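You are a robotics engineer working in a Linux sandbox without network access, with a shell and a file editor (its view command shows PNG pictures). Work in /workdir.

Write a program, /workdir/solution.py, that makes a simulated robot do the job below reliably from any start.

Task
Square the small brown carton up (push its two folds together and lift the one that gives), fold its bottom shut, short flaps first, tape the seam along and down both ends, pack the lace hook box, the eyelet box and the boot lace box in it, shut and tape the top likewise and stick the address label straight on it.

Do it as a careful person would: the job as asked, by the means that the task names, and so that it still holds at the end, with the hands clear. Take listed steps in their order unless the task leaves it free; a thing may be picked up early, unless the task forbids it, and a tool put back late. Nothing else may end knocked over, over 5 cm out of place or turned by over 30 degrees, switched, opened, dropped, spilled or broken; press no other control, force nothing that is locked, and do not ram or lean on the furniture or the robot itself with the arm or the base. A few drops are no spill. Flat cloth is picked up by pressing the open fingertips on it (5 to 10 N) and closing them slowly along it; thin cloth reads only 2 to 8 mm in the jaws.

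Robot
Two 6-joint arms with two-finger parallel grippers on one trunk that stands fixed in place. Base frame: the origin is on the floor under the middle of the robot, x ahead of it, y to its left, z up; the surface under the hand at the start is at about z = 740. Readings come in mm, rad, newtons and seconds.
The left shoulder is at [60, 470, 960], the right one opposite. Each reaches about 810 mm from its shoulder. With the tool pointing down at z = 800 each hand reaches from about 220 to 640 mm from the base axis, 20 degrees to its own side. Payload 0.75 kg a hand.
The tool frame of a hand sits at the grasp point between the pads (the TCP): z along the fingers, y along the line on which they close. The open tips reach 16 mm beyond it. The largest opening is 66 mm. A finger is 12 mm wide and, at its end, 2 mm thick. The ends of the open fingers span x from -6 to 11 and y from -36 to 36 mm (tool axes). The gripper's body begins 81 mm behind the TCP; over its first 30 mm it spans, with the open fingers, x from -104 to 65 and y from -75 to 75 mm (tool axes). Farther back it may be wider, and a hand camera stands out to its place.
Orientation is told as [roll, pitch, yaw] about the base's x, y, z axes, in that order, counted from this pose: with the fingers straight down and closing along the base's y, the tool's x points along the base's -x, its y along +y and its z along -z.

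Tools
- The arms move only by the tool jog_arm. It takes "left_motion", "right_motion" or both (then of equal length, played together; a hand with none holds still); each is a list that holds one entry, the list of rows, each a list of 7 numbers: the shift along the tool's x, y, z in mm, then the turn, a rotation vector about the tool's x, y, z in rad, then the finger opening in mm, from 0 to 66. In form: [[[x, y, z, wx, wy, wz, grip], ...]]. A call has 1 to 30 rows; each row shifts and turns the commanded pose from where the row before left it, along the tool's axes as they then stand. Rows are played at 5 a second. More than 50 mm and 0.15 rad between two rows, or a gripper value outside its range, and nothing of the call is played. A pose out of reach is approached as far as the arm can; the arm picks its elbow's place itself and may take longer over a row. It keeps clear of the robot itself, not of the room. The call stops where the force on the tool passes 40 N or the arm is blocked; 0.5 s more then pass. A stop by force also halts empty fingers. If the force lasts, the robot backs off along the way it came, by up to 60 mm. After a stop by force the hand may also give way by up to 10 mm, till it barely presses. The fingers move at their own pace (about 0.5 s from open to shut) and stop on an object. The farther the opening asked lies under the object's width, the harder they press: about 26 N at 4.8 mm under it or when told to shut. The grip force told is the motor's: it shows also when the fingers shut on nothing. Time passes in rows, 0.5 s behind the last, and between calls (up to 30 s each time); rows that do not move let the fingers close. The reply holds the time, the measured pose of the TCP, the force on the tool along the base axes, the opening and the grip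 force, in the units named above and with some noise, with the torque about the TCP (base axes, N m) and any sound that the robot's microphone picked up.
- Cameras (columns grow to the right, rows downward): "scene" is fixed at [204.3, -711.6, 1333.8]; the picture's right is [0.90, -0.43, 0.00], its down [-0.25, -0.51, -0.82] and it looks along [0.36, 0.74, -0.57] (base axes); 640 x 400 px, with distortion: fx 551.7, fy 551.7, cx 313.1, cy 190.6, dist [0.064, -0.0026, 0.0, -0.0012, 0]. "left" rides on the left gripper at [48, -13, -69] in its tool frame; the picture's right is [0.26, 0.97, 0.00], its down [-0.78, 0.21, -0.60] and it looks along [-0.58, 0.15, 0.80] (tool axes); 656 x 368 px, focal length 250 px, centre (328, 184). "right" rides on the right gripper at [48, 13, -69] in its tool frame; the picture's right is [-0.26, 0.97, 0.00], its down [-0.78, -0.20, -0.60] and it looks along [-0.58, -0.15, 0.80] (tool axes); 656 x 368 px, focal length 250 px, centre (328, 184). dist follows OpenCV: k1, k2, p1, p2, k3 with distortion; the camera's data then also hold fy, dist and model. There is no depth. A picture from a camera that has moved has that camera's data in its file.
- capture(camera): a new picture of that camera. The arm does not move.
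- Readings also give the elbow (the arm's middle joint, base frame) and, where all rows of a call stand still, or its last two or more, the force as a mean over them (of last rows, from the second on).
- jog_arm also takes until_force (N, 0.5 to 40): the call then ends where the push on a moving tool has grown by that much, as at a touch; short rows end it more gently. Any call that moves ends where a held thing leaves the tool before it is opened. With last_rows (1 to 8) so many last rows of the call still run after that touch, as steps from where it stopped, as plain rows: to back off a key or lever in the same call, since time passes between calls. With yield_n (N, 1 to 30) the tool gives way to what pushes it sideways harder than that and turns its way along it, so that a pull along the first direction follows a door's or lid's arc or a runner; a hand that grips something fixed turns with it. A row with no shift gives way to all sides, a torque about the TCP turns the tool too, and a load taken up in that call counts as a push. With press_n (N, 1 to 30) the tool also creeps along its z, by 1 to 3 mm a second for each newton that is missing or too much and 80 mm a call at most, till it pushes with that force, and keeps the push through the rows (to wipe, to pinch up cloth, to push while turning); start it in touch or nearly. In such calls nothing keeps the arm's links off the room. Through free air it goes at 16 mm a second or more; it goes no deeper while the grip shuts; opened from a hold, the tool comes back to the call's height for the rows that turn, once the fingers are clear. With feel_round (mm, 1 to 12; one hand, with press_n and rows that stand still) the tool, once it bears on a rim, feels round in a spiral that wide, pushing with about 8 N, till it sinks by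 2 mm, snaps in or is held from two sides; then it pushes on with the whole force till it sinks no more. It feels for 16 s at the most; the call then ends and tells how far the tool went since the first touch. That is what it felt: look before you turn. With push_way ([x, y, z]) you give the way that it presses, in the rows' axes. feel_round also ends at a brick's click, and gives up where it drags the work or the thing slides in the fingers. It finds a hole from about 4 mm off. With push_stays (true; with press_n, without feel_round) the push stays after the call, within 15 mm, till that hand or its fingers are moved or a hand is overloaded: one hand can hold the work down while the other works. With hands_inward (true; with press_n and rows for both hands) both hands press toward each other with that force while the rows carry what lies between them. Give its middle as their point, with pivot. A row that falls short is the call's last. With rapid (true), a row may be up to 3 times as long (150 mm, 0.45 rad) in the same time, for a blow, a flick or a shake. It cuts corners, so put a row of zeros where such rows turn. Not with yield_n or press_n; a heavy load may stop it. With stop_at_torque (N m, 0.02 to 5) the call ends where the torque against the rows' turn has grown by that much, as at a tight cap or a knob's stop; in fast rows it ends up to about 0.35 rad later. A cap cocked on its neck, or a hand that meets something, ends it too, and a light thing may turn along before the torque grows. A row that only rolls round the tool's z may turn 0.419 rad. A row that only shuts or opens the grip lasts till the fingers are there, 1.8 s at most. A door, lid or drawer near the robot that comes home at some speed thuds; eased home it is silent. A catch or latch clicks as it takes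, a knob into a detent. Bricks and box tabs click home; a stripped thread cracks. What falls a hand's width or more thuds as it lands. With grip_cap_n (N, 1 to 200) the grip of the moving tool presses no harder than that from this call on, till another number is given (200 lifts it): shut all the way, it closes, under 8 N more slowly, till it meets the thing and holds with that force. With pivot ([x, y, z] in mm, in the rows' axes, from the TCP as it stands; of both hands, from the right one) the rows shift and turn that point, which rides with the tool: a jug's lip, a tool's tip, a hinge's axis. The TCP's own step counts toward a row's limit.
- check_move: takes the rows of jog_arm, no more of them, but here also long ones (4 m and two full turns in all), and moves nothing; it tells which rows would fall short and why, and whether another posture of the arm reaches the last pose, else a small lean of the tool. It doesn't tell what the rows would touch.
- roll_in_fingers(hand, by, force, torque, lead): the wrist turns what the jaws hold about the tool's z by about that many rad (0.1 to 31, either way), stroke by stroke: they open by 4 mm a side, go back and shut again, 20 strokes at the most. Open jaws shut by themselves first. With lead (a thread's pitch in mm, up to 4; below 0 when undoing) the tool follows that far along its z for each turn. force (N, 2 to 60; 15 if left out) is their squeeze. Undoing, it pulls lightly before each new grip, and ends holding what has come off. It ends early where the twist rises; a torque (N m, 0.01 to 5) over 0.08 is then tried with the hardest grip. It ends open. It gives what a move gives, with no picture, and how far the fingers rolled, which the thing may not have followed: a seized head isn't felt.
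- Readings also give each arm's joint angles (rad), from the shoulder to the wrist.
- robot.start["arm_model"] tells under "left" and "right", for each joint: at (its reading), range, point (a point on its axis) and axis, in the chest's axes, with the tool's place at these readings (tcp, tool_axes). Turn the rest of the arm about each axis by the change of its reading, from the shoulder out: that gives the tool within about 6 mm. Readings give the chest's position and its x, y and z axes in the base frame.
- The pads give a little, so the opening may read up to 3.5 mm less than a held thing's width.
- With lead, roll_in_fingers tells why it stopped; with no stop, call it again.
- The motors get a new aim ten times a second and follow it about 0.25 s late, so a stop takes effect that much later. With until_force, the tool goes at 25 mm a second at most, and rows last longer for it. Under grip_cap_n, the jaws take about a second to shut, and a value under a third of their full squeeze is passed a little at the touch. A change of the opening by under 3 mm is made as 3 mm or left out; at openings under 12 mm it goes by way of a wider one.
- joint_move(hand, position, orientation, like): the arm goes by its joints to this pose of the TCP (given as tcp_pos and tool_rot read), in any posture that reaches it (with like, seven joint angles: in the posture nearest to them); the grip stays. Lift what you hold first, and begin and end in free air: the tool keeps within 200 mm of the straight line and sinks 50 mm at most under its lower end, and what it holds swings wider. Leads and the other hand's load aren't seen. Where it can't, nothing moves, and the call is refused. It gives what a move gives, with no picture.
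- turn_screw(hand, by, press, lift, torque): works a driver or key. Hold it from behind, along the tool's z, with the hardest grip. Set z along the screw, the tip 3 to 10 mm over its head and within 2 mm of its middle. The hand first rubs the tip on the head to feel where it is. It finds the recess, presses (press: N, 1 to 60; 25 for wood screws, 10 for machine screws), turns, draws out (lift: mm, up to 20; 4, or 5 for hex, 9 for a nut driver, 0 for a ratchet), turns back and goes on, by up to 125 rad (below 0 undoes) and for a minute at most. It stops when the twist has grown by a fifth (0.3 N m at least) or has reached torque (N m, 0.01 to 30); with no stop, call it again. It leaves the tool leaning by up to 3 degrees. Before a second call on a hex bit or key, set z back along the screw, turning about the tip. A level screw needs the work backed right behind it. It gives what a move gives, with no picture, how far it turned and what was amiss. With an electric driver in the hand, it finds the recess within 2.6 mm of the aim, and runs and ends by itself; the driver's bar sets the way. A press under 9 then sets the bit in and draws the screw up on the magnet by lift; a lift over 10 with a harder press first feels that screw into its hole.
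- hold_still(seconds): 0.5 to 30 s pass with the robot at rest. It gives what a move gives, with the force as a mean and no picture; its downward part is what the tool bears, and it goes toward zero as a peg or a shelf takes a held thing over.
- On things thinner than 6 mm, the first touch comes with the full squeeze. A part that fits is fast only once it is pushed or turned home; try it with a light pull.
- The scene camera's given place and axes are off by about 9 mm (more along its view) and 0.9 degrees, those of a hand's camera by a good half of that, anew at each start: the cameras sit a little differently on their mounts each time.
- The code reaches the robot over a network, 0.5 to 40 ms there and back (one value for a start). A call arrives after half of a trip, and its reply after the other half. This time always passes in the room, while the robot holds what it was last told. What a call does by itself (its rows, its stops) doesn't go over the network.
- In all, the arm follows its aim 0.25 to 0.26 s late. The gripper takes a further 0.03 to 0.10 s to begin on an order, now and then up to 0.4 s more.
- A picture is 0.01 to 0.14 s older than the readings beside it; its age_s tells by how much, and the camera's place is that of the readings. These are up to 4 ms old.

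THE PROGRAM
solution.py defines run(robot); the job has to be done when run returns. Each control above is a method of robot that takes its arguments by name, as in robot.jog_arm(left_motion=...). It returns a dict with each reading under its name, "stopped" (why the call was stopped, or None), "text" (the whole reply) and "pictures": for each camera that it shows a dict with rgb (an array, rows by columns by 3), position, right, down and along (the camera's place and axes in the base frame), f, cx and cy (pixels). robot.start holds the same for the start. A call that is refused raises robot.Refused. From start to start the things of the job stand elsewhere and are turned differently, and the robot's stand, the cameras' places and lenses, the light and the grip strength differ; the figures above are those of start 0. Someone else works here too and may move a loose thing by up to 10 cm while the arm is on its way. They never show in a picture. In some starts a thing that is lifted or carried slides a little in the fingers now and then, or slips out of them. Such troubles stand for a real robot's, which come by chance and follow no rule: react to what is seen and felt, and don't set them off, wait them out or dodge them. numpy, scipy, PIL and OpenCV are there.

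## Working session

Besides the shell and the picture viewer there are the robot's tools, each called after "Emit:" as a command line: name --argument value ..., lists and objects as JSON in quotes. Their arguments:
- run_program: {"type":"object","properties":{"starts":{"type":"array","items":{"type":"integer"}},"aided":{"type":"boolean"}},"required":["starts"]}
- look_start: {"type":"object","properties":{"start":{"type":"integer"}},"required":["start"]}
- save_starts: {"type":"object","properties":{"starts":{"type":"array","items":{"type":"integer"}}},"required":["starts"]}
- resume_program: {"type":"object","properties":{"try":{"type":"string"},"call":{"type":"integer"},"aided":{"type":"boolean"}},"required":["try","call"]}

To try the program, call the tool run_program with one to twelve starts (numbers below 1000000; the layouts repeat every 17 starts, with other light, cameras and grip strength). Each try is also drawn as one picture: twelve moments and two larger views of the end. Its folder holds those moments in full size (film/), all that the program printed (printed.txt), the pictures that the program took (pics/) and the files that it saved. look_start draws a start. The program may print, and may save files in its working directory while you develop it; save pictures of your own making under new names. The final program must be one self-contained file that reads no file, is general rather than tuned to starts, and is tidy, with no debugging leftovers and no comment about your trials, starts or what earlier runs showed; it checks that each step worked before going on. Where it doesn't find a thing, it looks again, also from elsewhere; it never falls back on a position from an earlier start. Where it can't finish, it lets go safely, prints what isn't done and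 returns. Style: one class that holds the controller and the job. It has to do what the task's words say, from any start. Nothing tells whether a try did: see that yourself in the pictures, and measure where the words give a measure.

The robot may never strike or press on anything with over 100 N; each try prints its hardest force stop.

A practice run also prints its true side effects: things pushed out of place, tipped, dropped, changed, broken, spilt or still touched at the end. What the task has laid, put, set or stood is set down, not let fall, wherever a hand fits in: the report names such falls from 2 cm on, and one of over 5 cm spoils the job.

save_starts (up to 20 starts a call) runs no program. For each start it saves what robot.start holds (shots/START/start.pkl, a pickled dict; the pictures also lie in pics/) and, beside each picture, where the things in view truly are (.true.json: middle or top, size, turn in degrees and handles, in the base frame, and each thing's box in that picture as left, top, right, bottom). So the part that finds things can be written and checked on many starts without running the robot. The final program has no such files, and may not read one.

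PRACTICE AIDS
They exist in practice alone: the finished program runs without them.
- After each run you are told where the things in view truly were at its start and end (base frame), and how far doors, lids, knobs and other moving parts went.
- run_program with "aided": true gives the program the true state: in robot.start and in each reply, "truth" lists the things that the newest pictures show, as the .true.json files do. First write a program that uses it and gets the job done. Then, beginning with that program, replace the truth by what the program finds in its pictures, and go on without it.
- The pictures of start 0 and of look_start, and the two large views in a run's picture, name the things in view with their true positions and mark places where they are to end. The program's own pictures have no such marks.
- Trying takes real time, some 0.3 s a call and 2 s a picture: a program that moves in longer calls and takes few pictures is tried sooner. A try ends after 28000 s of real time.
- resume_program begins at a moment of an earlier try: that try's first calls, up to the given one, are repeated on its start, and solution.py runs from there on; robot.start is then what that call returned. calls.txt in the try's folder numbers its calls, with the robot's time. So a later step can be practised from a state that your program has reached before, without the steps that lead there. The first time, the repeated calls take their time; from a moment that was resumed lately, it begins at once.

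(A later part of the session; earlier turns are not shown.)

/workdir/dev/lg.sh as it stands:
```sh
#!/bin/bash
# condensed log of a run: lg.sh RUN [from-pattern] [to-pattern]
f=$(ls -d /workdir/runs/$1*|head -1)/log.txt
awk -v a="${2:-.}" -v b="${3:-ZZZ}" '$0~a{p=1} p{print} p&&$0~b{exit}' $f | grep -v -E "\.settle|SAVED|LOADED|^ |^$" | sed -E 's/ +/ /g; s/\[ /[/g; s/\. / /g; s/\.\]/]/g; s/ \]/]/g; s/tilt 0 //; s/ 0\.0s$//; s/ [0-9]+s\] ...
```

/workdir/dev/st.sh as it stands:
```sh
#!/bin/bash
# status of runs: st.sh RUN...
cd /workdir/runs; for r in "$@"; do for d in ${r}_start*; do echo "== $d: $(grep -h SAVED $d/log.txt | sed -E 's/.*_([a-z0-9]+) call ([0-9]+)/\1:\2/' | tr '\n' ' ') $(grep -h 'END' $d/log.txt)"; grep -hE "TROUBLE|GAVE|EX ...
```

View /workdir/runs/087_start1/film.png

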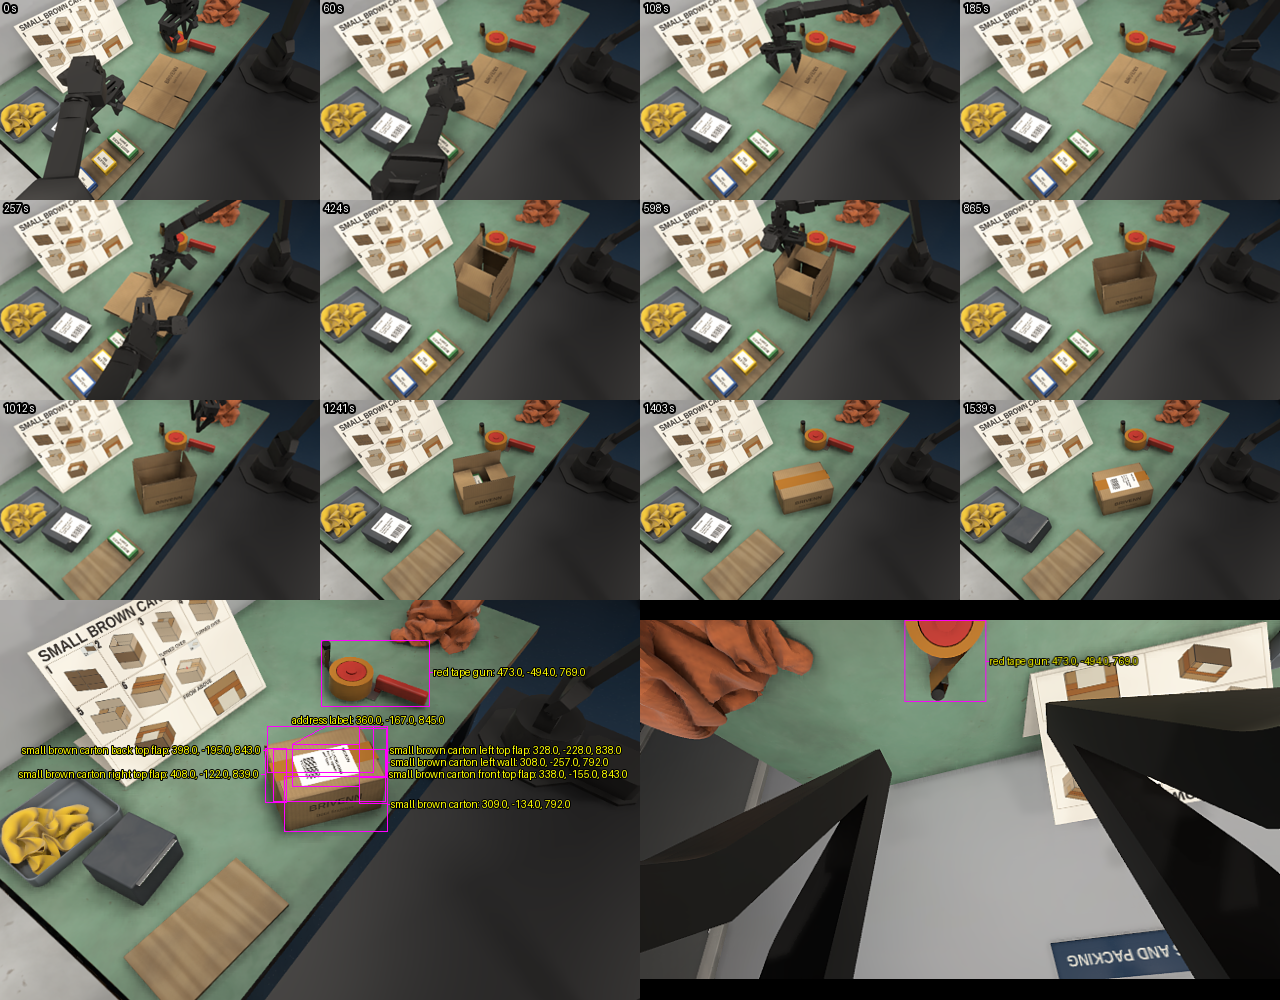

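```bash
cd /workdir; dev/st.sh 087; python3 dev/t11.py 087_start1 | sed -E 's/ +/ /g; s/sense //; s/tau6.*ff/ff/' | cut -c1-110;  W=190 dev/lg.sh 087_start1 '===== label' | sed -E 's/TRUE.*\{.*//' | grep -v -E 'stick_label:1[0-9]* R.*xx' | head -50
```

```text
== 087_start1: tape2:780 label:855  [855 1539s] END real 411
[735 1345s] TROUBLE tape2 the tape tore on the way @shut_and_tape>finish_tape
== 087_start1
708 [130.7 -11.1 -45.5] p 77.1 tw 0.8 w 21.8 ff 0 0 
709 [123.7 -7.4 -53.2] p 78.4 tw 0.4 w 21.8 ff 0 0 
710 [126. -8.7 -45.4] p 77.8 tw 0.3 w 21.8 ff 0 0 
711 [113.8 -8.4 -41.6] p 77.3 tw 3.5 w 22.0 ff -4 -0 rip 
712 [114.5 -3. -40.7] p 77.1 tw 6.7 w 22.9 ff -7 -0 rip 
713 [115. -3. -5.7] p 77.1 tw 6.9 w 23.1 ff -7 -0 rip 
714 [122.9 3.1 -5.9] p 76.2 tw 1.6 w 21.8 ff 0 0 
715 [122.6 3.7 22.4] p 72.2 tw 1.1 w 21.8 ff 0 0 
716 [86.3 4.2 21.6] p 66.7 tw 0.9 w 21.8 ff 0 0 
717 [82.3 0.8 10.6] p 66.7 tw 1.6 w 21.8 ff 0 -13 rip 
723 [-20.8 -1.7 10. ] p 54.4 tw 1.5 w 21.8 ff 0 -13 rip, rip, rip, rip 
724 [-86.4 -1.5 9.4] p 45.4 tw 2.0 w 21.8 ff 0 -13 rip, rip 
725 [-85.5 -2.4 18.3] p 42.8 tw 0.5 w 21.8 ff 0 0 
726 [-112.9 -3.6 17.8] p 41.6 tw 0.7 w 21.8 ff 0 0 
727 [-115.9 -3.1 -19.1] p 42.3 tw 0.4 w 21.8 ff 0 0 
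728 [-115.8 -0.8 -24.6] p 44.5 tw -5.1 w 22.7 ff 4 0 rip 
729 [-117.9 -0.9 -27.8] p 44.6 tw -7.6 w 24.0 ff 7 0 
730 [-117.5 -1.5 -57.2] p 44.1 tw -7.5 w 24.0 ff 7 0 rip, snap, rip 
731 [-118.5 -1.5 -57.5] p 48.1 tw -7.8 w 24.0 ff 7 0 snap 
[780] ===== label
[780] choose left (40, 28, 90) room 21 [64 56 54 -55 100 29]
[782] measure label [11] from [498.7 170.6 9.3 815] to [497.1 170.1 9.2 815] sup 0.80 sh 0.98 TRUE [506.0, 170.0, 815.0] -81.0 tilt 0
[783] .stick_label:1677 L tip[428.7 109.4 813] m[-0.4 -1.4 -2] F[-8 19 6] 
[787] .stick_label:1679 L tip[457.4 141.3 818.3] m[2.2 0.3 3.3] F[11 -21 -8] 
[791] .fingers:476 L tip[455.5 140.1 821] m[0.3 -0.9 6] F[-4 6 8] w2.2 g33.1 
[792] .stick_label:1682 L tip[440 137.9 831.3] m[-0.5 -0.7 1.3] F[11 -18 -8] 
[793] .stick_label:1683 L tip[404.9 132.1 877.3] m[-1 -0.9 2.3] F[8 -17 -7] 
[794] .stick_label:1684 L tip[404.7 131.8 968.5] m[-1.1 -1.2 3.5] F[0 2 -7] 
[801] .stick_label:1691 L tip[359.1 -134.9 924.4] m[1.6 2.1 2.4] F[1 -3 4] 
[802] .stick_label:1691 L tip[358 -133.9 909.4] m[0.5 3.1 2.4] F[2 -3 4] 
[803] .stick_label:1691 L tip[362 -129.3 889.9] m[-0.1 1.2 2.9] F[-0 -2 3] 
[804] .stick_label:1691 L tip[366.1 -123.8 869.8] m[0.6 1.8 2.8] F[2 -3 4] 
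[805] .stick_label:1691 L tip[366.7 -122.8 858.9] m[-0 1.1 2.9] F[-2 5 6] 
[805] choose right (270, 60) room 37 [29 22 91 27 82 -123]
[808] .stick_label:1693 R tip[360 -189.8 851.7] m[-0.8 1 -0.8] F[3 2 4] 
[809] .stick_label:1693 R tip[358.7 -190.7 846.4] m[-2.1 -0 -3.1] F[11 7 20] 
[810] .fingers:476 L tip[366.5 -122.1 855.7] m[-0.2 1.8 -0.3] F[-3 5 4] R tip[358.6 -190.8 846.3] m[-2.1 -0.1 -3.2] F[7 4 18] 
[811] .stick_label:1695 L tip[364.1 -81.6 857.1] m[0.9 0.5 1.1] F[9 -14 -8] R tip[358.6 -190.9 846.3] m[-2.1 -0.2 -3.2] F[5 3 18] 
[812] .stick_label:1696 R tip[358.7 -191.8 862.8] m[-2.1 -1 -1.7] F[-2 -1 -7] 
[819] choose right (270, 60) room 75 [33 19 96 28 79 -121]
[822] .stick_label:1703 R tip[329.2 -178.3 862.2] m[-0.9 0.5 -1.3] F[3 1 5] 
[823] .stick_label:1704 R tip[328.9 -178.3 851.9] m[-1.2 0.5 -0.6] F[3 1 5] 
[824] .stick_label:1704 R tip[327.6 -179.2 846.6] m[-2.4 -0.4 -2.9] F[2 1 22] 
[825] .stick_label:1703 R tip[346.9 -191.6 857.2] m[-1.1 -0.1 -6.3] F[-8 -5 -2] 
[826] .stick_label:1704 R tip[348.8 -191.5 850.6] m[0.8 -0 -1.9] F[3 3 5] 
[827] .stick_label:1704 R tip[348.2 -192.1 846.3] m[0.2 -0.6 -3.2] F[3 2 20] 
[828] .stick_label:1703 R tip[365.3 -203.7 857.8] m[-0.7 0.5 -5.7] F[-10 -5 -1] 
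[829] .stick_label:1704 R tip[366.4 -203.8 850.2] m[0.4 0.4 -2.3] F[1 1 5] 
[830] .stick_label:1704 R tip[365 -205.2 846.5] m[-1 -1 -3] F[4 3 20] 
[831] .stick_label:1703 R tip[342.3 -161.4 862.2] m[0.7 1.1 -1.3] F[-2 -1 -6] 
[832] .stick_label:1704 R tip[339.4 -159.7 850.5] m[-2.1 2.7 -2] F[2 2 5] 
[833] .stick_label:1704 R tip[337.8 -161.3 846.5] m[-3.7 1.1 -3] F[2 2 16] 
[834] .stick_label:1703 R tip[359.7 -175.6 860.4] m[0.2 -0.5 -3.1] F[-11 -5 0] 
[835] .stick_label:1704 R tip[360.5 -176.2 849.4] m[0.9 -1 -3.1] F[-6 -2 2] 
[836] .stick_label:1704 R tip[360.3 -176.7 846.1] m[0.7 -1.6 -3.4] F[8 3 25] 
[837] .stick_label:1703 R tip[376.1 -189.4 854.1] m[-1.4 -1.5 -9.4] F[-8 -5 -3] 
[838] .stick_label:1704 R tip[377.7 -189.2 849.6] m[0.2 -1.4 -2.9] F[3 3 4] 
[839] .stick_label:1704 R tip[377.5 -189.9 846.5] m[0 -2.1 -3] F[2 2 19] 
[840] .stick_label:1703 R tip[352.1 -144.9 863.2] m[-1 1.2 -0.3] F[0 -1 -5] 
[841] .stick_label:1704 R tip[350.9 -144.5 851.4] m[-2.2 1.7 -1.1] F[4 2 4] 
[842] .stick_label:1704 R tip[349.8 -144.7 846.4] m[-3.3 1.4 -3.1] F[3 0 20] 
[843] .stick_label:1703 R tip[368.9 -160.5 856.3] m[-2.1 -1.7 -7.2] F[-10 -5 -2] 
[844] .stick_label:1704 R tip[371.3 -160 850.6] m[0.2 -1.2 -1.9] F[1 2 4] 
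[845] .stick_label:1704 R tip[370.8 -160.6 846.2] m[-0.2 -1.8 -3.3] F[8 5 22] 
[846] .stick_label:1703 R tip[386.5 -173.5 856.5] m[-2.6 -2 -7] F[-10 -6 -3] 
[847] .stick_label:1704 R tip[388.7 -172.8 851.1] m[-0.3 -1.3 -1.4] F[3 3 5] 
[848] .stick_label:1704 R tip[388.6 -173.7 846.4] m[-0.4 -2.2 -3.1] F[-3 -2 21] 
[849] .stick_label:1705 R tip[390.5 -173.7 862] m[1.5 -2.2 -2.5] F[-2 -1 -6] 
[854] measure carton [12, 13] from [363.1 -177.6 54.8 89.9 90 90 90 85.3] to [361.4 -173.9 53.3 91.6 85.5 90 84.4 82.7] sup 0.82 sh 0.63 
```

```bash
cd /workdir; wc -l src/*; cat src/10_head.py src/20_motion.py
```

```text
  310 src/10_head.py
  335 src/20_motion.py
  212 src/30_vision.py
  131 src/40_survey.py
  222 src/50_square.py
  336 src/60_shut.py
  182 src/70_pack.py
   56 src/80_job.py
    4 src/90_run.py
 1788 total
"""Square up, shut, tape, fill and label the small brown carton.

Lengths are in mm and forces in N. Joint angles are in rad, all other angles in degrees. A pose is a tuple
(position, axes) or (position, axes, force that the tool is to exert), in the base frame.
"""
from contextlib import contextmanager, suppress
from functools import partial
from itertools import product
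from types import SimpleNamespace as Record

import cv2
import numpy as np
from scipy.ndimage import map_coordinates
from scipy.optimize import least_squares
from scipy.spatial.transform import Rotation

X, Y, Z = np.eye(3)
TABLE = 740.0

# The arms: shoulder, upper arm, forearm and hand, with six joints each.
SIDE = {'left': -1, 'right': 1}
UPPER_ARM, ELBOW_OFFSET, FOREARM, HAND = np.hypot(300, 60), np.arctan2(60, 300), 300.0, 200.0
JOINT_LOW = np.array([-3.054, -1.815, 0.035, -3.054, -1.8326, -3.054])
JOINT_HIGH = np.array([3.054, 1.2217, 3.1067, 3.054, 2.199, 3.054])
JOINT_STEP = np.array([0.08, 0.08, 0.08, 0.13, 0.13, 0.14])
STIFFNESS = np.array([280, 240, 350, 55, 120, 14.0])  # N m per rad
FRICTION = np.array([3.3, 9, 8, 4.4, 5, 3.4]) / 1000  # rad by which a moving joint trails
SAG = np.array([0, 2.8, 1.4, 8, 2.5, 0]) / 1000  # rad per N m of the arm's own weight
DOWN = np.diag([-1.0, 1, -1])
FINGERTIP = np.array([3, 0, 17.0])

# Spheres (x, y, z, radius) in tool axes that cover a finger and the rest of the hand.
FINGER_SPHERES = np.array([[3, 2, 12, 6], [2, 4, 0, 9], [1, 6, -15, 13], [0, 6, -32, 19], [0, 6, -52, 25]], float)
HAND_SPHERES = np.array([[0, y, -85, 21] for y in (-58, -30, 0, 30, 58)] + [
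    [54, 12, -82, 16], [54, -12, -82, 16], [32, 0, -98, 19], [-55, 0, -118, 25], [-92, 8, -119, 29],
    [-92, -8, -119, 29], [-10, 0, -120, 35], [-10, 0, -157, 35]], float)

# Places (middle, half size) that the arms keep out of: table, own base and mast, leaflet and wall.
ROOM = [((400, 0, TABLE - 200), (900, 1500, 200)), ((-40, 0, 650), (200, 900, 192)), ((-200, 0, 1200), (220, 200, 600)),
        ((820, -190, 900), (200, 230, 200)), ((920, 0, 1000), (200, 1500, 600))]

# Colours as (log red/green, log blue/green), counted from those of the green mat.
COLOURS = {'mat': [(0, 0)], 'card': [(0.42, -0.175)], 'white': [(0.21, 0.16)], 'red': [(1.15, 0.03)],
           'amber': [(0.54, -0.45), (0.66, -0.75)], 'yellow': [(0.44, -1.15), (0.42, -0.75)], 'green': [(-0.32, -0.36)],
           'blue': [(-0.12, 0.58)], 'cloth': [(0.85, -0.3)]}

# The carton's half length, half width and half height between its creases, its flaps and its card.
LONG, SHORT, HIGH, FLAP, CARD = 100.0, 70.0, 50.5, 70.0, 3.5
GOODS = {'lace hook box': ('blue', (80, 50, 35)), 'eyelet box': ('yellow', (70, 50, 32)),
         'boot lace box': ('green', (115, 44, 30))}
# Where the carton is best worked on (x, y, yaw), and how far it may be placed off that.
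FOLDING_SPOT, BOTTOM_SPOT, TOP_SPOT, TURNED_YAW = (350, -185, 92), (366, -183, 34), (362, -180, 52), 25
SHIFTS = sorted(product(range(-150, 151, 15), repeat=2), key=lambda shift: np.hypot(*shift))
BOARD, LABEL, FEEDER = (140, 250, 9), (114, 76, 0.4), (118, 120, 75)

# Where the goods go in the carton (see by_carton), their lean on the way in, and the grasp's dip and offset.
STOWAGE = {'lace hook box': Record(along=-32, across=17, depth=94.5, lean=10, grasp=(66, 20)),
           'eyelet box': Record(along=33, across=19, depth=94.5, lean=-10, grasp=(66, 18)),
           'boot lace box': Record(along=0, across=0, depth=60.5, lean=0, grasp=(76, 22))}
LABEL_GRASPS = list(product((40, 30, 48, 0, 15), (20, 28), (90, -90)))

# How a short flap is creased: the opening, and the leading fingertip's place inside and above the flap's crease.
CREASING = [(12, -34, 53), (21, 4, 56), (36, 26, 49), (51, 42, 35), (66, 52, 17), (66, 53, -31)]

# Ways to set the hands at the lying carton, in order of liking.
STOPS = [*product((0, 15, -15, 30, -30), (46, 50, 54), (90, -90)), (45, 46, -90), (-45, 46, 90)]
ROLLS = [(90,), (-90,)]
RAISINGS = [(heading, dip, early) for heading, dip in product((0, 20, -20, 35), (12, 20, 27)) for early in (0.3, 0.8)]

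# The tape gun in its own axes: x from handle to nose, z along the axle of the roll.
GUN_ROLL, GUN_ROLLER, GUN_GRIP = np.array([33.5, 7, 0]), np.array([141.5, -50.5, 0]), np.array([-71, -17.5, -3])
GUN_WEIGHT, GUN_DROOP = 4.9, 5.5
GUN_PUSH, GUN_TWIST = 8, 7  # a firm push of the roller on a wall, and how far that twists the gun in the fingers
FAR_PITCHES, NEAR_PITCHES = (78, 75, 72), (43, 45)
WALL = LONG + CARD + 12  # from the carton's middle to the roller's axle, with the roller on an end wall


# ---------------------------------------------------------------------------------------------------- geometry

def unit(v):
    return np.asarray(v, float) / np.linalg.norm(v)


def level(azimuth):
    """The level direction at this angle from x."""
    return np.array([np.cos(np.radians(azimuth)), np.sin(np.radians(azimuth)), 0])


def bearing(v):
    return np.degrees(np.arctan2(v[1], v[0]))


def wrap(angle, period=360):
    return (angle + period / 2) % period - period / 2


def blend(a, b, angle):
    """The direction a, turned by the angle toward b."""
    return a * np.cos(np.radians(angle)) + b * np.sin(np.radians(angle))


def spin(axis, rad):
    """Rotations about base axis 0, 1 or 2, for one angle or an array of them."""
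    i, j = (axis + 1) % 3, (axis + 2) % 3
    m = np.zeros(np.shape(rad) + (3, 3))
    m[..., axis, axis] = 1
    m[..., i, i] = m[..., j, j] = np.cos(rad)
    m[..., j, i], m[..., i, j] = np.sin(rad), -np.sin(rad)
    return m


def turn(vector):
    """The rotation with this rotation vector."""
    return Rotation.from_rotvec(np.radians(vector)).as_matrix()


def yawed(angle):
    return spin(2, np.radians(angle))


def rotvec(axes):
    return Rotation.from_matrix(axes).as_rotvec()


def frame(z, x):
    """Tool axes with this z, and with x as near to the given direction as can be."""
    y = unit(np.cross(z, x))
    return np.c_[np.cross(y, unit(z)), y, unit(z)]


def pointing(azimuth, dip, roll=0):
    """Tool axes that point this way and this far under level; at roll 0 the hand's camera is underneath."""
    return yawed(azimuth) @ spin(1, np.radians(dip - 90)) @ DOWN @ yawed(roll)


def tip_at(point, axes, tip=FINGERTIP):
    """The pose that puts a point of the tool at a point of the room."""
    return point - axes @ tip, axes


def shifted(pose, by):
    return (pose[0] + by, *pose[1:])


def relative(place, pose):
    """A pose, told in the axes of a place."""
    return place[1].T @ (pose[0] - place[0]), place[1].T @ pose[1]


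def absolute(place, pose):
    """A pose that is told in the axes of a place, told in the base frame."""
    return place[0] + place[1] @ pose[0], place[1] @ pose[1]


def between(a, b, step=25, twist=7):
    """Poses on the straight way from a to b, without a."""
    w = rotvec(b[1] @ a[1].T)
    n = int(max(np.linalg.norm(b[0] - a[0]) / step, np.degrees(np.linalg.norm(w)) / twist)) + 1
    return divide(a, b, n)


def divide(a, b, n):
    t = np.arange(1, n + 1)[:, None] / n
    return list(zip(a[0] + (b[0] - a[0]) * t, Rotation.from_rotvec(rotvec(b[1] @ a[1].T) * t).as_matrix() @ a[1]))


# -------------------------------------------------------------------------------------------------- kinematics

def other(hand):
    return 'left' if hand == 'right' else 'right'


def shoulder(hand):
    return np.array([60, -470.0 * SIDE[hand], 960])


def chain(hand, q):
    """Where the links are at joint angles q (one set or many)."""
    s, q = SIDE[hand], np.asarray(q).T
    waist = spin(2, s * q[0])
    fore = waist @ spin(1, q[1] + q[2])
    rolled = fore @ spin(2, s * q[3])
    axes = rolled @ spin(1, q[4]) @ spin(2, s * q[5])
    elbow = shoulder(hand) + UPPER_ARM * (waist @ spin(1, q[1] + ELBOW_OFFSET))[..., 2]
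    wrist = elbow + FOREARM * fore[..., 2]
    hinges = [s * waist[..., 2], waist[..., 1], waist[..., 1], s * fore[..., 2], rolled[..., 1], s * axes[..., 2]]
    return Record(tcp=wrist + HAND * axes[..., 2], axes=axes, elbow=elbow, wrist=wrist, hinges=np.array(hinges))


def forward(hand, q):
    links = chain(hand, q)
    return links.tcp, links.axes


def jacobian(hand, q, point=None):
    """How each joint shifts a point that rides on the tool, and turns the tool."""
    links = chain(hand, q)
    pivots = np.array([shoulder(hand)] * 2 + [links.elbow] + [links.wrist] * 3)
    return np.c_[np.cross(links.hinges, (links.tcp if point is None else point) - pivots), links.hinges].T


def inverse(hand, poses, bend):
    """Joint angles along the poses, with the wrist bent to this side (1 or -1); NaN where they are too far."""
    s, axes = SIDE[hand], np.array([pose[1] for pose in poses])
    d = np.array([pose[0] for pose in poses]) - HAND * axes[..., 2] - shoulder(hand)
    cosine = ((d ** 2).sum(1) - UPPER_ARM ** 2 - FOREARM ** 2) / (2 * UPPER_ARM * FOREARM)
    elbow = np.arccos(np.where(np.abs(cosine) <= 1, cosine, np.nan))
    waist = np.arctan2(d[:, 1], d[:, 0])
    upper = (np.arctan2(np.hypot(d[:, 0], d[:, 1]), d[:, 2])
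             - np.arctan2(FOREARM * np.sin(elbow), UPPER_ARM + FOREARM * np.cos(elbow)))
    m = (spin(2, waist) @ spin(1, upper + elbow)).transpose(0, 2, 1) @ axes
    first = np.unwrap(np.arctan2(bend * m[:, 1, 2], bend * m[:, 0, 2]))
    last = np.unwrap(np.arctan2(bend * m[:, 2, 1], -bend * m[:, 2, 0]))
    return np.c_[s * waist, upper - ELBOW_OFFSET, elbow + ELBOW_OFFSET, s * first,
                 bend * np.arccos(np.clip(m[:, 2, 2], -1, 1)), s * last]


def joint_line(a, b):
    """Small joint steps from a to b."""
    return np.linspace(a, b, int(np.abs((b - a) / JOINT_STEP).max()) + 2)[1:]


def give(hand, q, sense, loads):
    """How far beyond q to aim the soft joints, for friction in this sense, weight, and loads (point, force)."""
    links = chain(hand, q)

    def torque(point, force):
        return jacobian(hand, q, point)[:3].T @ force / 1000

    weight = torque(links.wrist + links.axes @ [-15, 0, 90], 9 * Z)
    weight[:3] += torque((links.elbow + links.wrist) / 2, 9 * Z)[:3]
    weight[:2] += torque((links.elbow + shoulder(hand)) / 2, 8 * Z)[:2]
    friction = FRICTION + [0, 0.0013 * abs(weight[1]), 0, 0, 0, 0]
    load = sum(torque(links.tcp + links.axes @ point, force) for point, force in loads)
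    return sense * friction + weight * SAG + load / STIFFNESS


# ------------------------------------------------------------------------- shapes: lists of convex sets of points

CORNERS = np.array(list(product((0, 1), repeat=3)), float)


def brick(low, high):
    return low + CORNERS * np.subtract(high, low)


def block(size, shift=0):
    """A box that stands on the origin, or this far along x from it."""
    return brick((shift - size[0] / 2, -size[1] / 2, 0), (shift + size[0] / 2, size[1] / 2, size[2]))


def drum(middle, radius, low, high):
    return np.array([middle + radius * level(a) + Z * z for a in range(0, 360, 15) for z in (low, high)])


def placed(parts, origin, axes):
    return [origin + part @ axes.T for part in parts]


def dots(parts):
    """Points spread over the edges and faces of the parts."""
    points = np.vstack([(part[:, None] * t + part * (1 - t)).reshape(-1, 3) for part in parts for t in (0.25, 0.5)])
    return points[np.unique(np.round(points / 12) @ [1e6, 1e3, 1], return_index=True)[1]]


def gaps(points, boxes):
    """The distance from each point to the nearest box (middles, half sizes, axes); below 0 inside one."""
    middles, halves, axes = boxes
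    beyond = np.abs(points[..., None, :, :] @ axes - middles[:, None] @ axes) - halves[:, None]
    return (np.linalg.norm(np.maximum(beyond, 0), axis=-1) + np.minimum(beyond.max(-1), 0)).min(-2)


def tube(skew, upper, lower):
    """The carton about its middle, long sides along x; flaps are listed from the -y side, anticlockwise."""
    corners = [X * LONG * a + level(skew) * SHORT * b for a, b in ((-1, -1), (1, -1), (1, 1), (-1, 1), (-1, -1))]
    parts = []
    for i, (a, b) in enumerate(zip(corners, corners[1:])):
        along, high = unit(b - a), HIGH - CARD * (i % 2)
        out = np.cross(along, Z)
        parts.append(a - Z * high + CORNERS @ [b - a, out * CARD, Z * 2 * high])
        for up, angle in ((Z, min(upper[i], 90)), (-Z, lower[i])):
            edges = [b - a - 3 * along, blend(up, -out, angle) * FLAP, blend(out, up, angle) * CARD]
            parts.append(a + 1.5 * along + up * high + CORNERS @ edges)
    return parts


def lying_carton(at):
    """at: x, y and yaw of the wall on the table, and the angle to which the carton is open."""
    angle = np.clip(at[3], 0, 135)
    middle = np.r_[at[:2], TABLE + CARD] + blend(level(at[2]), Z, angle) * SHORT
    return placed(tube(angle, [0] * 4, [0] * 4), middle, yawed(at[2]) @ np.c_[X, Z, -Y])


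def upturned_carton(at):
    """at: x, y, yaw, the angle of the corners, and the angles of the four flaps on top; it stands on the others."""
    return placed(tube(at[3], at[4:8], [0] * 4), np.r_[at[:2], TABLE + FLAP + HIGH], yawed(at[2]))


def upright_carton(at):
    return placed(tube(at[3], at[4:8], [90] * 4), np.r_[at[:2], TABLE + CARD + HIGH - 1], yawed(at[2]))


def resting(parts):
    """The shape of a rigid thing that stands level; at: x, y, yaw, z."""
    return lambda at: placed(parts, np.r_[at[:2], at[3]], yawed(at[2]))


GUN_GRASP = GUN_GRIP, pointing(0, 35 - GUN_DROOP)
GUN_BODY = [brick((-153.5, -27.5, -16), (-26, -10, 14)), drum(GUN_ROLL, 52.5, -24, 24),
            brick((-40, -63, -29), (153, 0, 27))]


class Slipped(RuntimeError):
    """What the fingers held has left them."""


class CartonPacker:
    """The controller of both arms, the cameras, and the job."""

    def __init__(self, robot):
        self.robot, self.reply, self.heard = robot, robot.start, ''
        self.random = np.random.default_rng(0)
        self.things, self.mat_colour, self.nominal = {}, {}, {}
        self.gun_home, self.caught = None, False
        self.mount = {camera: np.zeros(6) for camera in ('scene', *SIDE)}
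        self.arm = {hand: Record(offset=np.zeros(6), grip=66.0, tip=FINGERTIP, held=None, loads=[],
                                 spheres=np.zeros((0, 4))) for hand in SIDE}
        for hand in SIDE:
            self.resync(hand)

    # ------------------------------------------------------------------------------------------------ readings

    def call(self, control, **arguments):
        self.reply = getattr(self.robot, control)(**arguments)
        self.heard += ' '.join(line for line in self.reply['text'].split('\n') if 'heard' in line)
        return self.reply

    def read_pose(self, hand):
        axes = Rotation.from_euler('xyz', self.reply[hand + '_tool_rot']).as_matrix() @ DOWN
        return np.array(self.reply[hand + '_tcp_pos']), axes
< truncated lines 352-390 >
...       """Take q as the arm's goal, and give the joint angles to command for it."""
        arm = self.arm[hand]
        arm.sense, arm.goal = np.clip(arm.sense + (q - arm.goal) / 0.004, -1, 1), q
        return q - arm.offset + arm.bias + give(hand, q, arm.sense, [(arm.tip, arm.push)] + arm.loads)

    def anchor(self, hand, q):
        """Go to q by an absolute move, after which the commanded pose is known exactly."""
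        arm = self.arm[hand]
        arm.bias = np.zeros(6)
        command = self.order(hand, q)
        arm.command, arm.adrift = forward(hand, command), False
        try:
            self.call('joint_move', hand=hand, position=arm.command[0].tolist(), like=np.insert(command, 2, 0).tolist(),
                      orientation=Rotation.from_matrix(arm.command[1] @ DOWN).as_euler('xyz').tolist())
        except self.robot.Refused:
            return self.resync(hand)
        self.heed([hand])

    def heed(self, hands):
        """Break off if the last move of these hands did not run to its end."""
        stopped, text = self.reply['stopped'], self.reply['text']
        if stopped or 'out of reach' in text:
            for hand in SIDE if 'measured one' in text else hands:
                self.resync(hand)
            cause = stopped or 'out of reach'
            raise (Slipped if 'left the tool' in cause else RuntimeError)(f'the move was stopped ({cause})')

    def follow(self, paths, pushes=None):
        """Play equally long joint paths, with the force that each tool is to exert at each step."""
        rows = {hand: [] for hand in paths}
        for i in range(len(next(iter(paths.values())))):
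            ends = {}
            for hand, path in paths.items():
                if pushes:
                    self.arm[hand].push = pushes[hand][i]
                ends[hand] = forward(hand, self.order(hand, path[i]))
            count = max(len(between(self.arm[hand].command, end, 48, 8.3)) for hand, end in ends.items())
            for hand, end in ends.items():
                arm = self.arm[hand]
                for p, axes in divide(arm.command, end, count):
                    back = arm.command[1].T
                    rows[hand].append(np.r_[back @ (p - arm.command[0]), rotvec(back @ axes), arm.grip].tolist())
                    arm.command = p, axes
        for first in range(0, len(rows[hand]), 30):
            self.call('jog_arm', **{hand + '_motion': [rows[hand][first:first + 30]] for hand in rows})
            self.heed(rows)

    def play(self, **poses):
        """Pass through equally long lists of poses."""
        paths = {}
        for hand, way in poses.items():
            now = self.arm[hand].goal
            paths[hand] = path = inverse(hand, way, np.sign(now[4]))
            if not (self.reserve(hand, path).min() > 0 and np.abs(np.diff([now, *path], axis=0)).max() < 0.9):
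                raise RuntimeError(f'the {hand} arm cannot reach its place')
        self.follow(paths, {hand: [pose[2] if len(pose) > 2 else np.zeros(3) for pose in way]
                            for hand, way in poses.items()})

    def move(self, step=25, rows=1, **targets):
        """Go straight to the poses, by at most this step a row, and change the push evenly on the way."""
        count = max(rows, *(len(between(self.aim(hand), pose, step)) for hand, pose in targets.items()))
        ways = {}
        for hand, pose in targets.items():
            pushes = np.linspace(self.arm[hand].push, pose[2] if len(pose) > 2 else np.zeros(3), count + 1)[1:]
            ways[hand] = [(*at, push) for at, push in zip(divide(self.aim(hand), pose, count), pushes)]
        self.play(**ways)

    def nudge(self, hand, by, step=25):
        self.move(step, **{hand: shifted(self.aim(hand), by)})

    def settle(self, *hands, within=1.5):
        """In free air: trim the command till the joints are at their goal."""
        for _ in range(3):
            errors = {hand: self.arm[hand].goal - self.joints(hand) for hand in hands}
            off = [hand for hand in hands if np.linalg.norm(self.miss(hand)) > within or np.abs(errors[hand]).max() > 0.012]
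            if not off:
                return
            for hand in off:
                arm, error = self.arm[hand], errors[hand]
                large = np.abs(error) > within / 1000
                arm.bias = np.clip(arm.bias + 0.8 * error * large, -0.05, 0.05)
                arm.sense = np.where(large, arm.sense + 0.7 * (np.sign(error) - arm.sense), arm.sense)
            self.follow({hand: [self.arm[hand].goal] for hand in off})

    def set_down(self, hand, rest, above=20):
        """From this far above a pose, lower the hand till its load stands, or a little below the pose."""
        self.move(15, **{hand: shifted(rest, above * Z)})
        self.settle(hand)
        for height in range(above - 8, -6, -4):
            self.move(4, **{hand: shifted(rest, height * Z)})
            if self.miss(hand)[2] > 5:
                return self.move(4, **{hand: shifted(rest, (height + 3) * Z)})

    def fingers(self, hand, opening):
        """Open or shut the fingers, and give the width at which they end."""
        self.arm[hand].grip = float(opening)
        with suppress(Slipped):
            self.follow({hand: [self.arm[hand].goal] * 4})
        return self.width(hand)

    def wait(self, seconds):
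        return self.call('hold_still', seconds=seconds)

    # ------------------------------------------------------------------------------------------------ planning

    def spheres(self, hand, path, opening):
        """Middles and radii of spheres that cover the arm (the first ten), its hand and its load along a path."""
        links = chain(hand, path)
        finger = FINGER_SPHERES + [0, opening / 2, 0, 0]
        local = np.vstack([finger, finger * [1, -1, 1, 1], HAND_SPHERES, self.arm[hand].spheres])
        upper = [shoulder(hand) + (links.elbow - shoulder(hand)) * t for t in (0, 0.33, 0.66, 1)]
        fore = [links.elbow + (links.wrist - links.elbow) * t for t in (0.2, 0.4, 0.55, 0.7, 0.85, 1)]
        carried = links.tcp[:, None] + local[:, :3] @ links.axes.transpose(0, 2, 1)
        return np.concatenate([np.stack(upper + fore, 1), carried], 1), np.r_[62, [42] * 3, [35] * 6, local[:, 3]]

    def obstacles(self, ignore=()):
        """Upright boxes (middles, half sizes, axes) round the room's fixtures and the parts of all known things."""
        boxes = [(middle, half, np.eye(3)) for middle, half in ROOM['table' in ignore:]]
        for name, thing in self.things.items():
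            if name not in ignore:
                axes = yawed(thing.at[2])
                for part in (thing.bulk or thing.shape)(thing.at):
                    low, high = (part @ axes).min(0), (part @ axes).max(0)
                    boxes.append((axes @ (low + high) / 2, (high - low) / 2, axes))
        arms = {hand: self.spheres(hand, arm.goal[None], arm.grip) for hand, arm in self.arm.items()
                if hand not in ignore}
        return Record(boxes=[np.array(column) for column in zip(*boxes)], arms=arms)

    def reserve(self, hand, path):
        """At each step of a path, by how much the joint that is nearest to a limit could still turn."""
        readings = path - self.arm[hand].offset
        return np.minimum(readings - JOINT_LOW, JOINT_HIGH - readings).min(1)

    def room(self, hand, path, obstacles, opening=None):
        """The clearance at each step of a joint path; nearness to a joint's limit counts as want of room."""
        points, radii = self.spheres(hand, path, self.arm[hand].grip if opening is None else opening)
        rooms = [(gaps(points[:, 2:], obstacles.boxes) - radii[2:]).min(1)]

        def apart(a, a_radii, b, b_radii):
            return (np.linalg.norm(a[:, :, None] - b[:, None], axis=3) - a_radii[:, None] - b_radii).min((1, 2))

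        rooms += [apart(points, radii, *arm) for name, arm in obstacles.arms.items() if name != hand]
        rooms.append(apart(points[:, 10:], radii[10:], points[:, :7], radii[:7]))
        rooms.append(300 * self.reserve(hand, path) - 8)
        stretch = np.linalg.norm(points[:, 9] - shoulder(hand), axis=1)
        rooms += [stretch - 125, 2 * (602 - stretch)]
        return np.nan_to_num(np.min(rooms, 0), nan=-1000)

    def leeway(self, parts, *ignore, fixtures=True):
        """How far the parts keep from all things but those named, the room's fixtures and the table's edge."""
        points, boxes = dots(parts), self.obstacles((*ignore, *SIDE)).boxes
        room = gaps(points, [column[1 if fixtures else len(ROOM):] for column in boxes]).min()
        return min(room, points[:, 0].min() - 185) if fixtures else room

    @contextmanager
    def supposing(self, name, at):
        """Plan as if a thing were at another place."""
        thing = self.things[name]
        before, thing.at = thing.at, at
        try:
            yield
        finally:
            thing.at = before

    def choose(self, hand, options, ignore=(), opening=None, enough=12):
        """Of (choice, poses) in order of liking, the first that has room all along, else the roomiest.

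        Gives the choice, the joint angles for its first pose, and its least room.
        """
        obstacles, best = self.obstacles(ignore), Record(room=-np.inf, choice=None)
        for choice, poses in options:
            way = poses[:1] + [pose for a, b in zip(poses, poses[1:]) for pose in between(a, b)]
            paths = [inverse(hand, way, bend) for bend in (1, -1)]
            for path in sorted(paths, key=lambda path: np.abs(path[:, [3, 5]]).max(0).sum()):
                if self.reserve(hand, path).min() > 0:
                    room = min(self.room(hand, path, obstacles, opening).min(), 200 * np.abs(path[:, 4]).min() - 25)
                    if room > best.room + 2:
                        best = Record(choice=choice, start=path[0], end=path[-1], room=room)
                    if best.room >= enough:
                        return best
        return best

    def prepare(self, hand, options, ignore=(), opening=None, enough=12):
        """Choose among the options and go to the first pose of the chosen one."""
        best = self.choose(hand, options, ignore, opening, enough)
        if best.room < -3:
            raise RuntimeError(f'there is no room for the {hand} hand')
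        self.travel(hand, best.start, opening)
        return best.choice

    def route(self, hand, goal, opening, first=0, margin=18):
        """A joint path to the goal that keeps clear of everything: straight, or by way of random detours."""
        start, obstacles = self.arm[hand].goal, self.obstacles()
        ends = self.room(hand, np.array([start, goal]), obstacles, opening)
        found = []
        for attempt in range(first, 900):
            if found and (attempt == 1 or attempt > 60):
                break
            vias = self.detour(hand, start, goal, attempt)
            path = np.vstack([joint_line(a, b) for a, b in zip([start] + vias, vias + [goal])])
            if (found and len(path) >= len(found[-1])) or (first and not vias):
                continue
            steps = np.arange(len(path))
            need = np.minimum(margin - attempt / 70, np.minimum(ends[0] + steps, ends[1] + steps[::-1]) - 1)
            if (self.room(hand, path, obstacles, opening) >= need).all():
                found.append(path)
        if not found:
            raise RuntimeError(f'there is no free way for the {hand} arm')
        return found[-1]

    def detour(self, hand, start, goal, attempt):
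        """Via points for a route: none at first, then above its ends and off its middle, ever farther."""
        if attempt == 0:
            return []
        scale, vias = min(1.0, 0.3 + attempt / 200), []
        for q in (start, goal):
            lift = (Z + self.random.normal(0, 0.4, 3)) * self.random.uniform(0, 220) * scale
            vias.append(inverse(hand, [shifted(forward(hand, q), lift)], np.sign(q[4]))[0])
        middle = (vias[0] + vias[1]) / 2 + scale * self.random.normal([0, -0.3, 0, 0, 0, 0], [0.3, 0.4, 0.4, 1, 1, 1])
        return [via for via in (vias[0], middle, vias[1]) if self.random.random() < 0.6 and np.isfinite(via).all()]

    def travel(self, hand, goal, opening=None):
        """Go to these joint angles round all that is in the way, and set the fingers meanwhile."""
        arm = self.arm[hand]
        for attempt in range(4):
            path = self.route(hand, goal, max(arm.grip, opening or 0), attempt)
            arm.bias, arm.push = np.zeros(6), np.zeros(3)
            try:
                if arm.adrift and self.room(hand, arm.goal[None], self.obstacles())[0] > 15:
                    self.anchor(hand, path[0])
                arm.grip = arm.grip if opening is None else float(opening)
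                self.sweep(hand, np.vstack([path, goal]))
            except RuntimeError as trouble:
                if 'out of reach' not in str(trouble):
                    raise
            if np.abs(self.joints(hand) - goal).max() < 0.2 and not (attempt == 0 and arm.adrift):
                return
            self.resync(hand)
        raise RuntimeError(f'the {hand} arm did not get to its place')

    def sweep(self, hand, path):
        """Follow a joint path; where the wrist is nearly straight, rows are ambiguous, so go by the joints there."""
        straight = np.abs(np.r_[self.arm[hand].goal[4], path[:, 4]] - self.arm[hand].offset[4]) < 0.25
        straight = straight[1:] | straight[:-1]
        for part in np.split(np.arange(len(path)), np.flatnonzero(np.diff(straight)) + 1):
            if straight[part[0]]:
                for i in part[::-5][::-1]:
                    self.anchor(hand, path[i])
            else:
                self.follow({hand: path[part]})

    def withdraw(self, hand, distance=110):
        """Draw the hand away from what it is at, by the roomiest straight way."""
        pose, obstacles, bend = self.aim(hand), self.obstacles(), np.sign(self.arm[hand].goal[4])
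        ways = [divide(pose, shifted(pose, distance * unit(up * Z - back * pose[1][:, 2])), 6)
                for up, back in ((1, 0), (1, 1), (0, 1))]
        rooms = [np.minimum(self.room(hand, inverse(hand, way, bend), obstacles), 20).sum() for way in ways]
        self.play(**{hand: ways[np.argmax(rooms)]})

    def park(self, hand):
        """Take a hand out of the way, high up on its own side and out of the scene camera's line of sight."""
        spots = np.array([[waist, lean, elbow, 0, 1.2, 0] for waist in (0, -0.4, -0.8)
                          for lean, elbow in ((-0.45, 1.9), (-1.0, 2.4))])
        sight = np.linspace(self.nominal['scene'][0], (400, -150, 820), 20)
        off_sight = np.linalg.norm(self.spheres(hand, spots, 66)[0][:, 3:, None] - sight, axis=3).min((1, 2))
        merit = np.minimum(off_sight, 170) + 10 * np.minimum(self.room(hand, spots, self.obstacles()), 30)
        self.travel(hand, spots[merit.argmax()])
```

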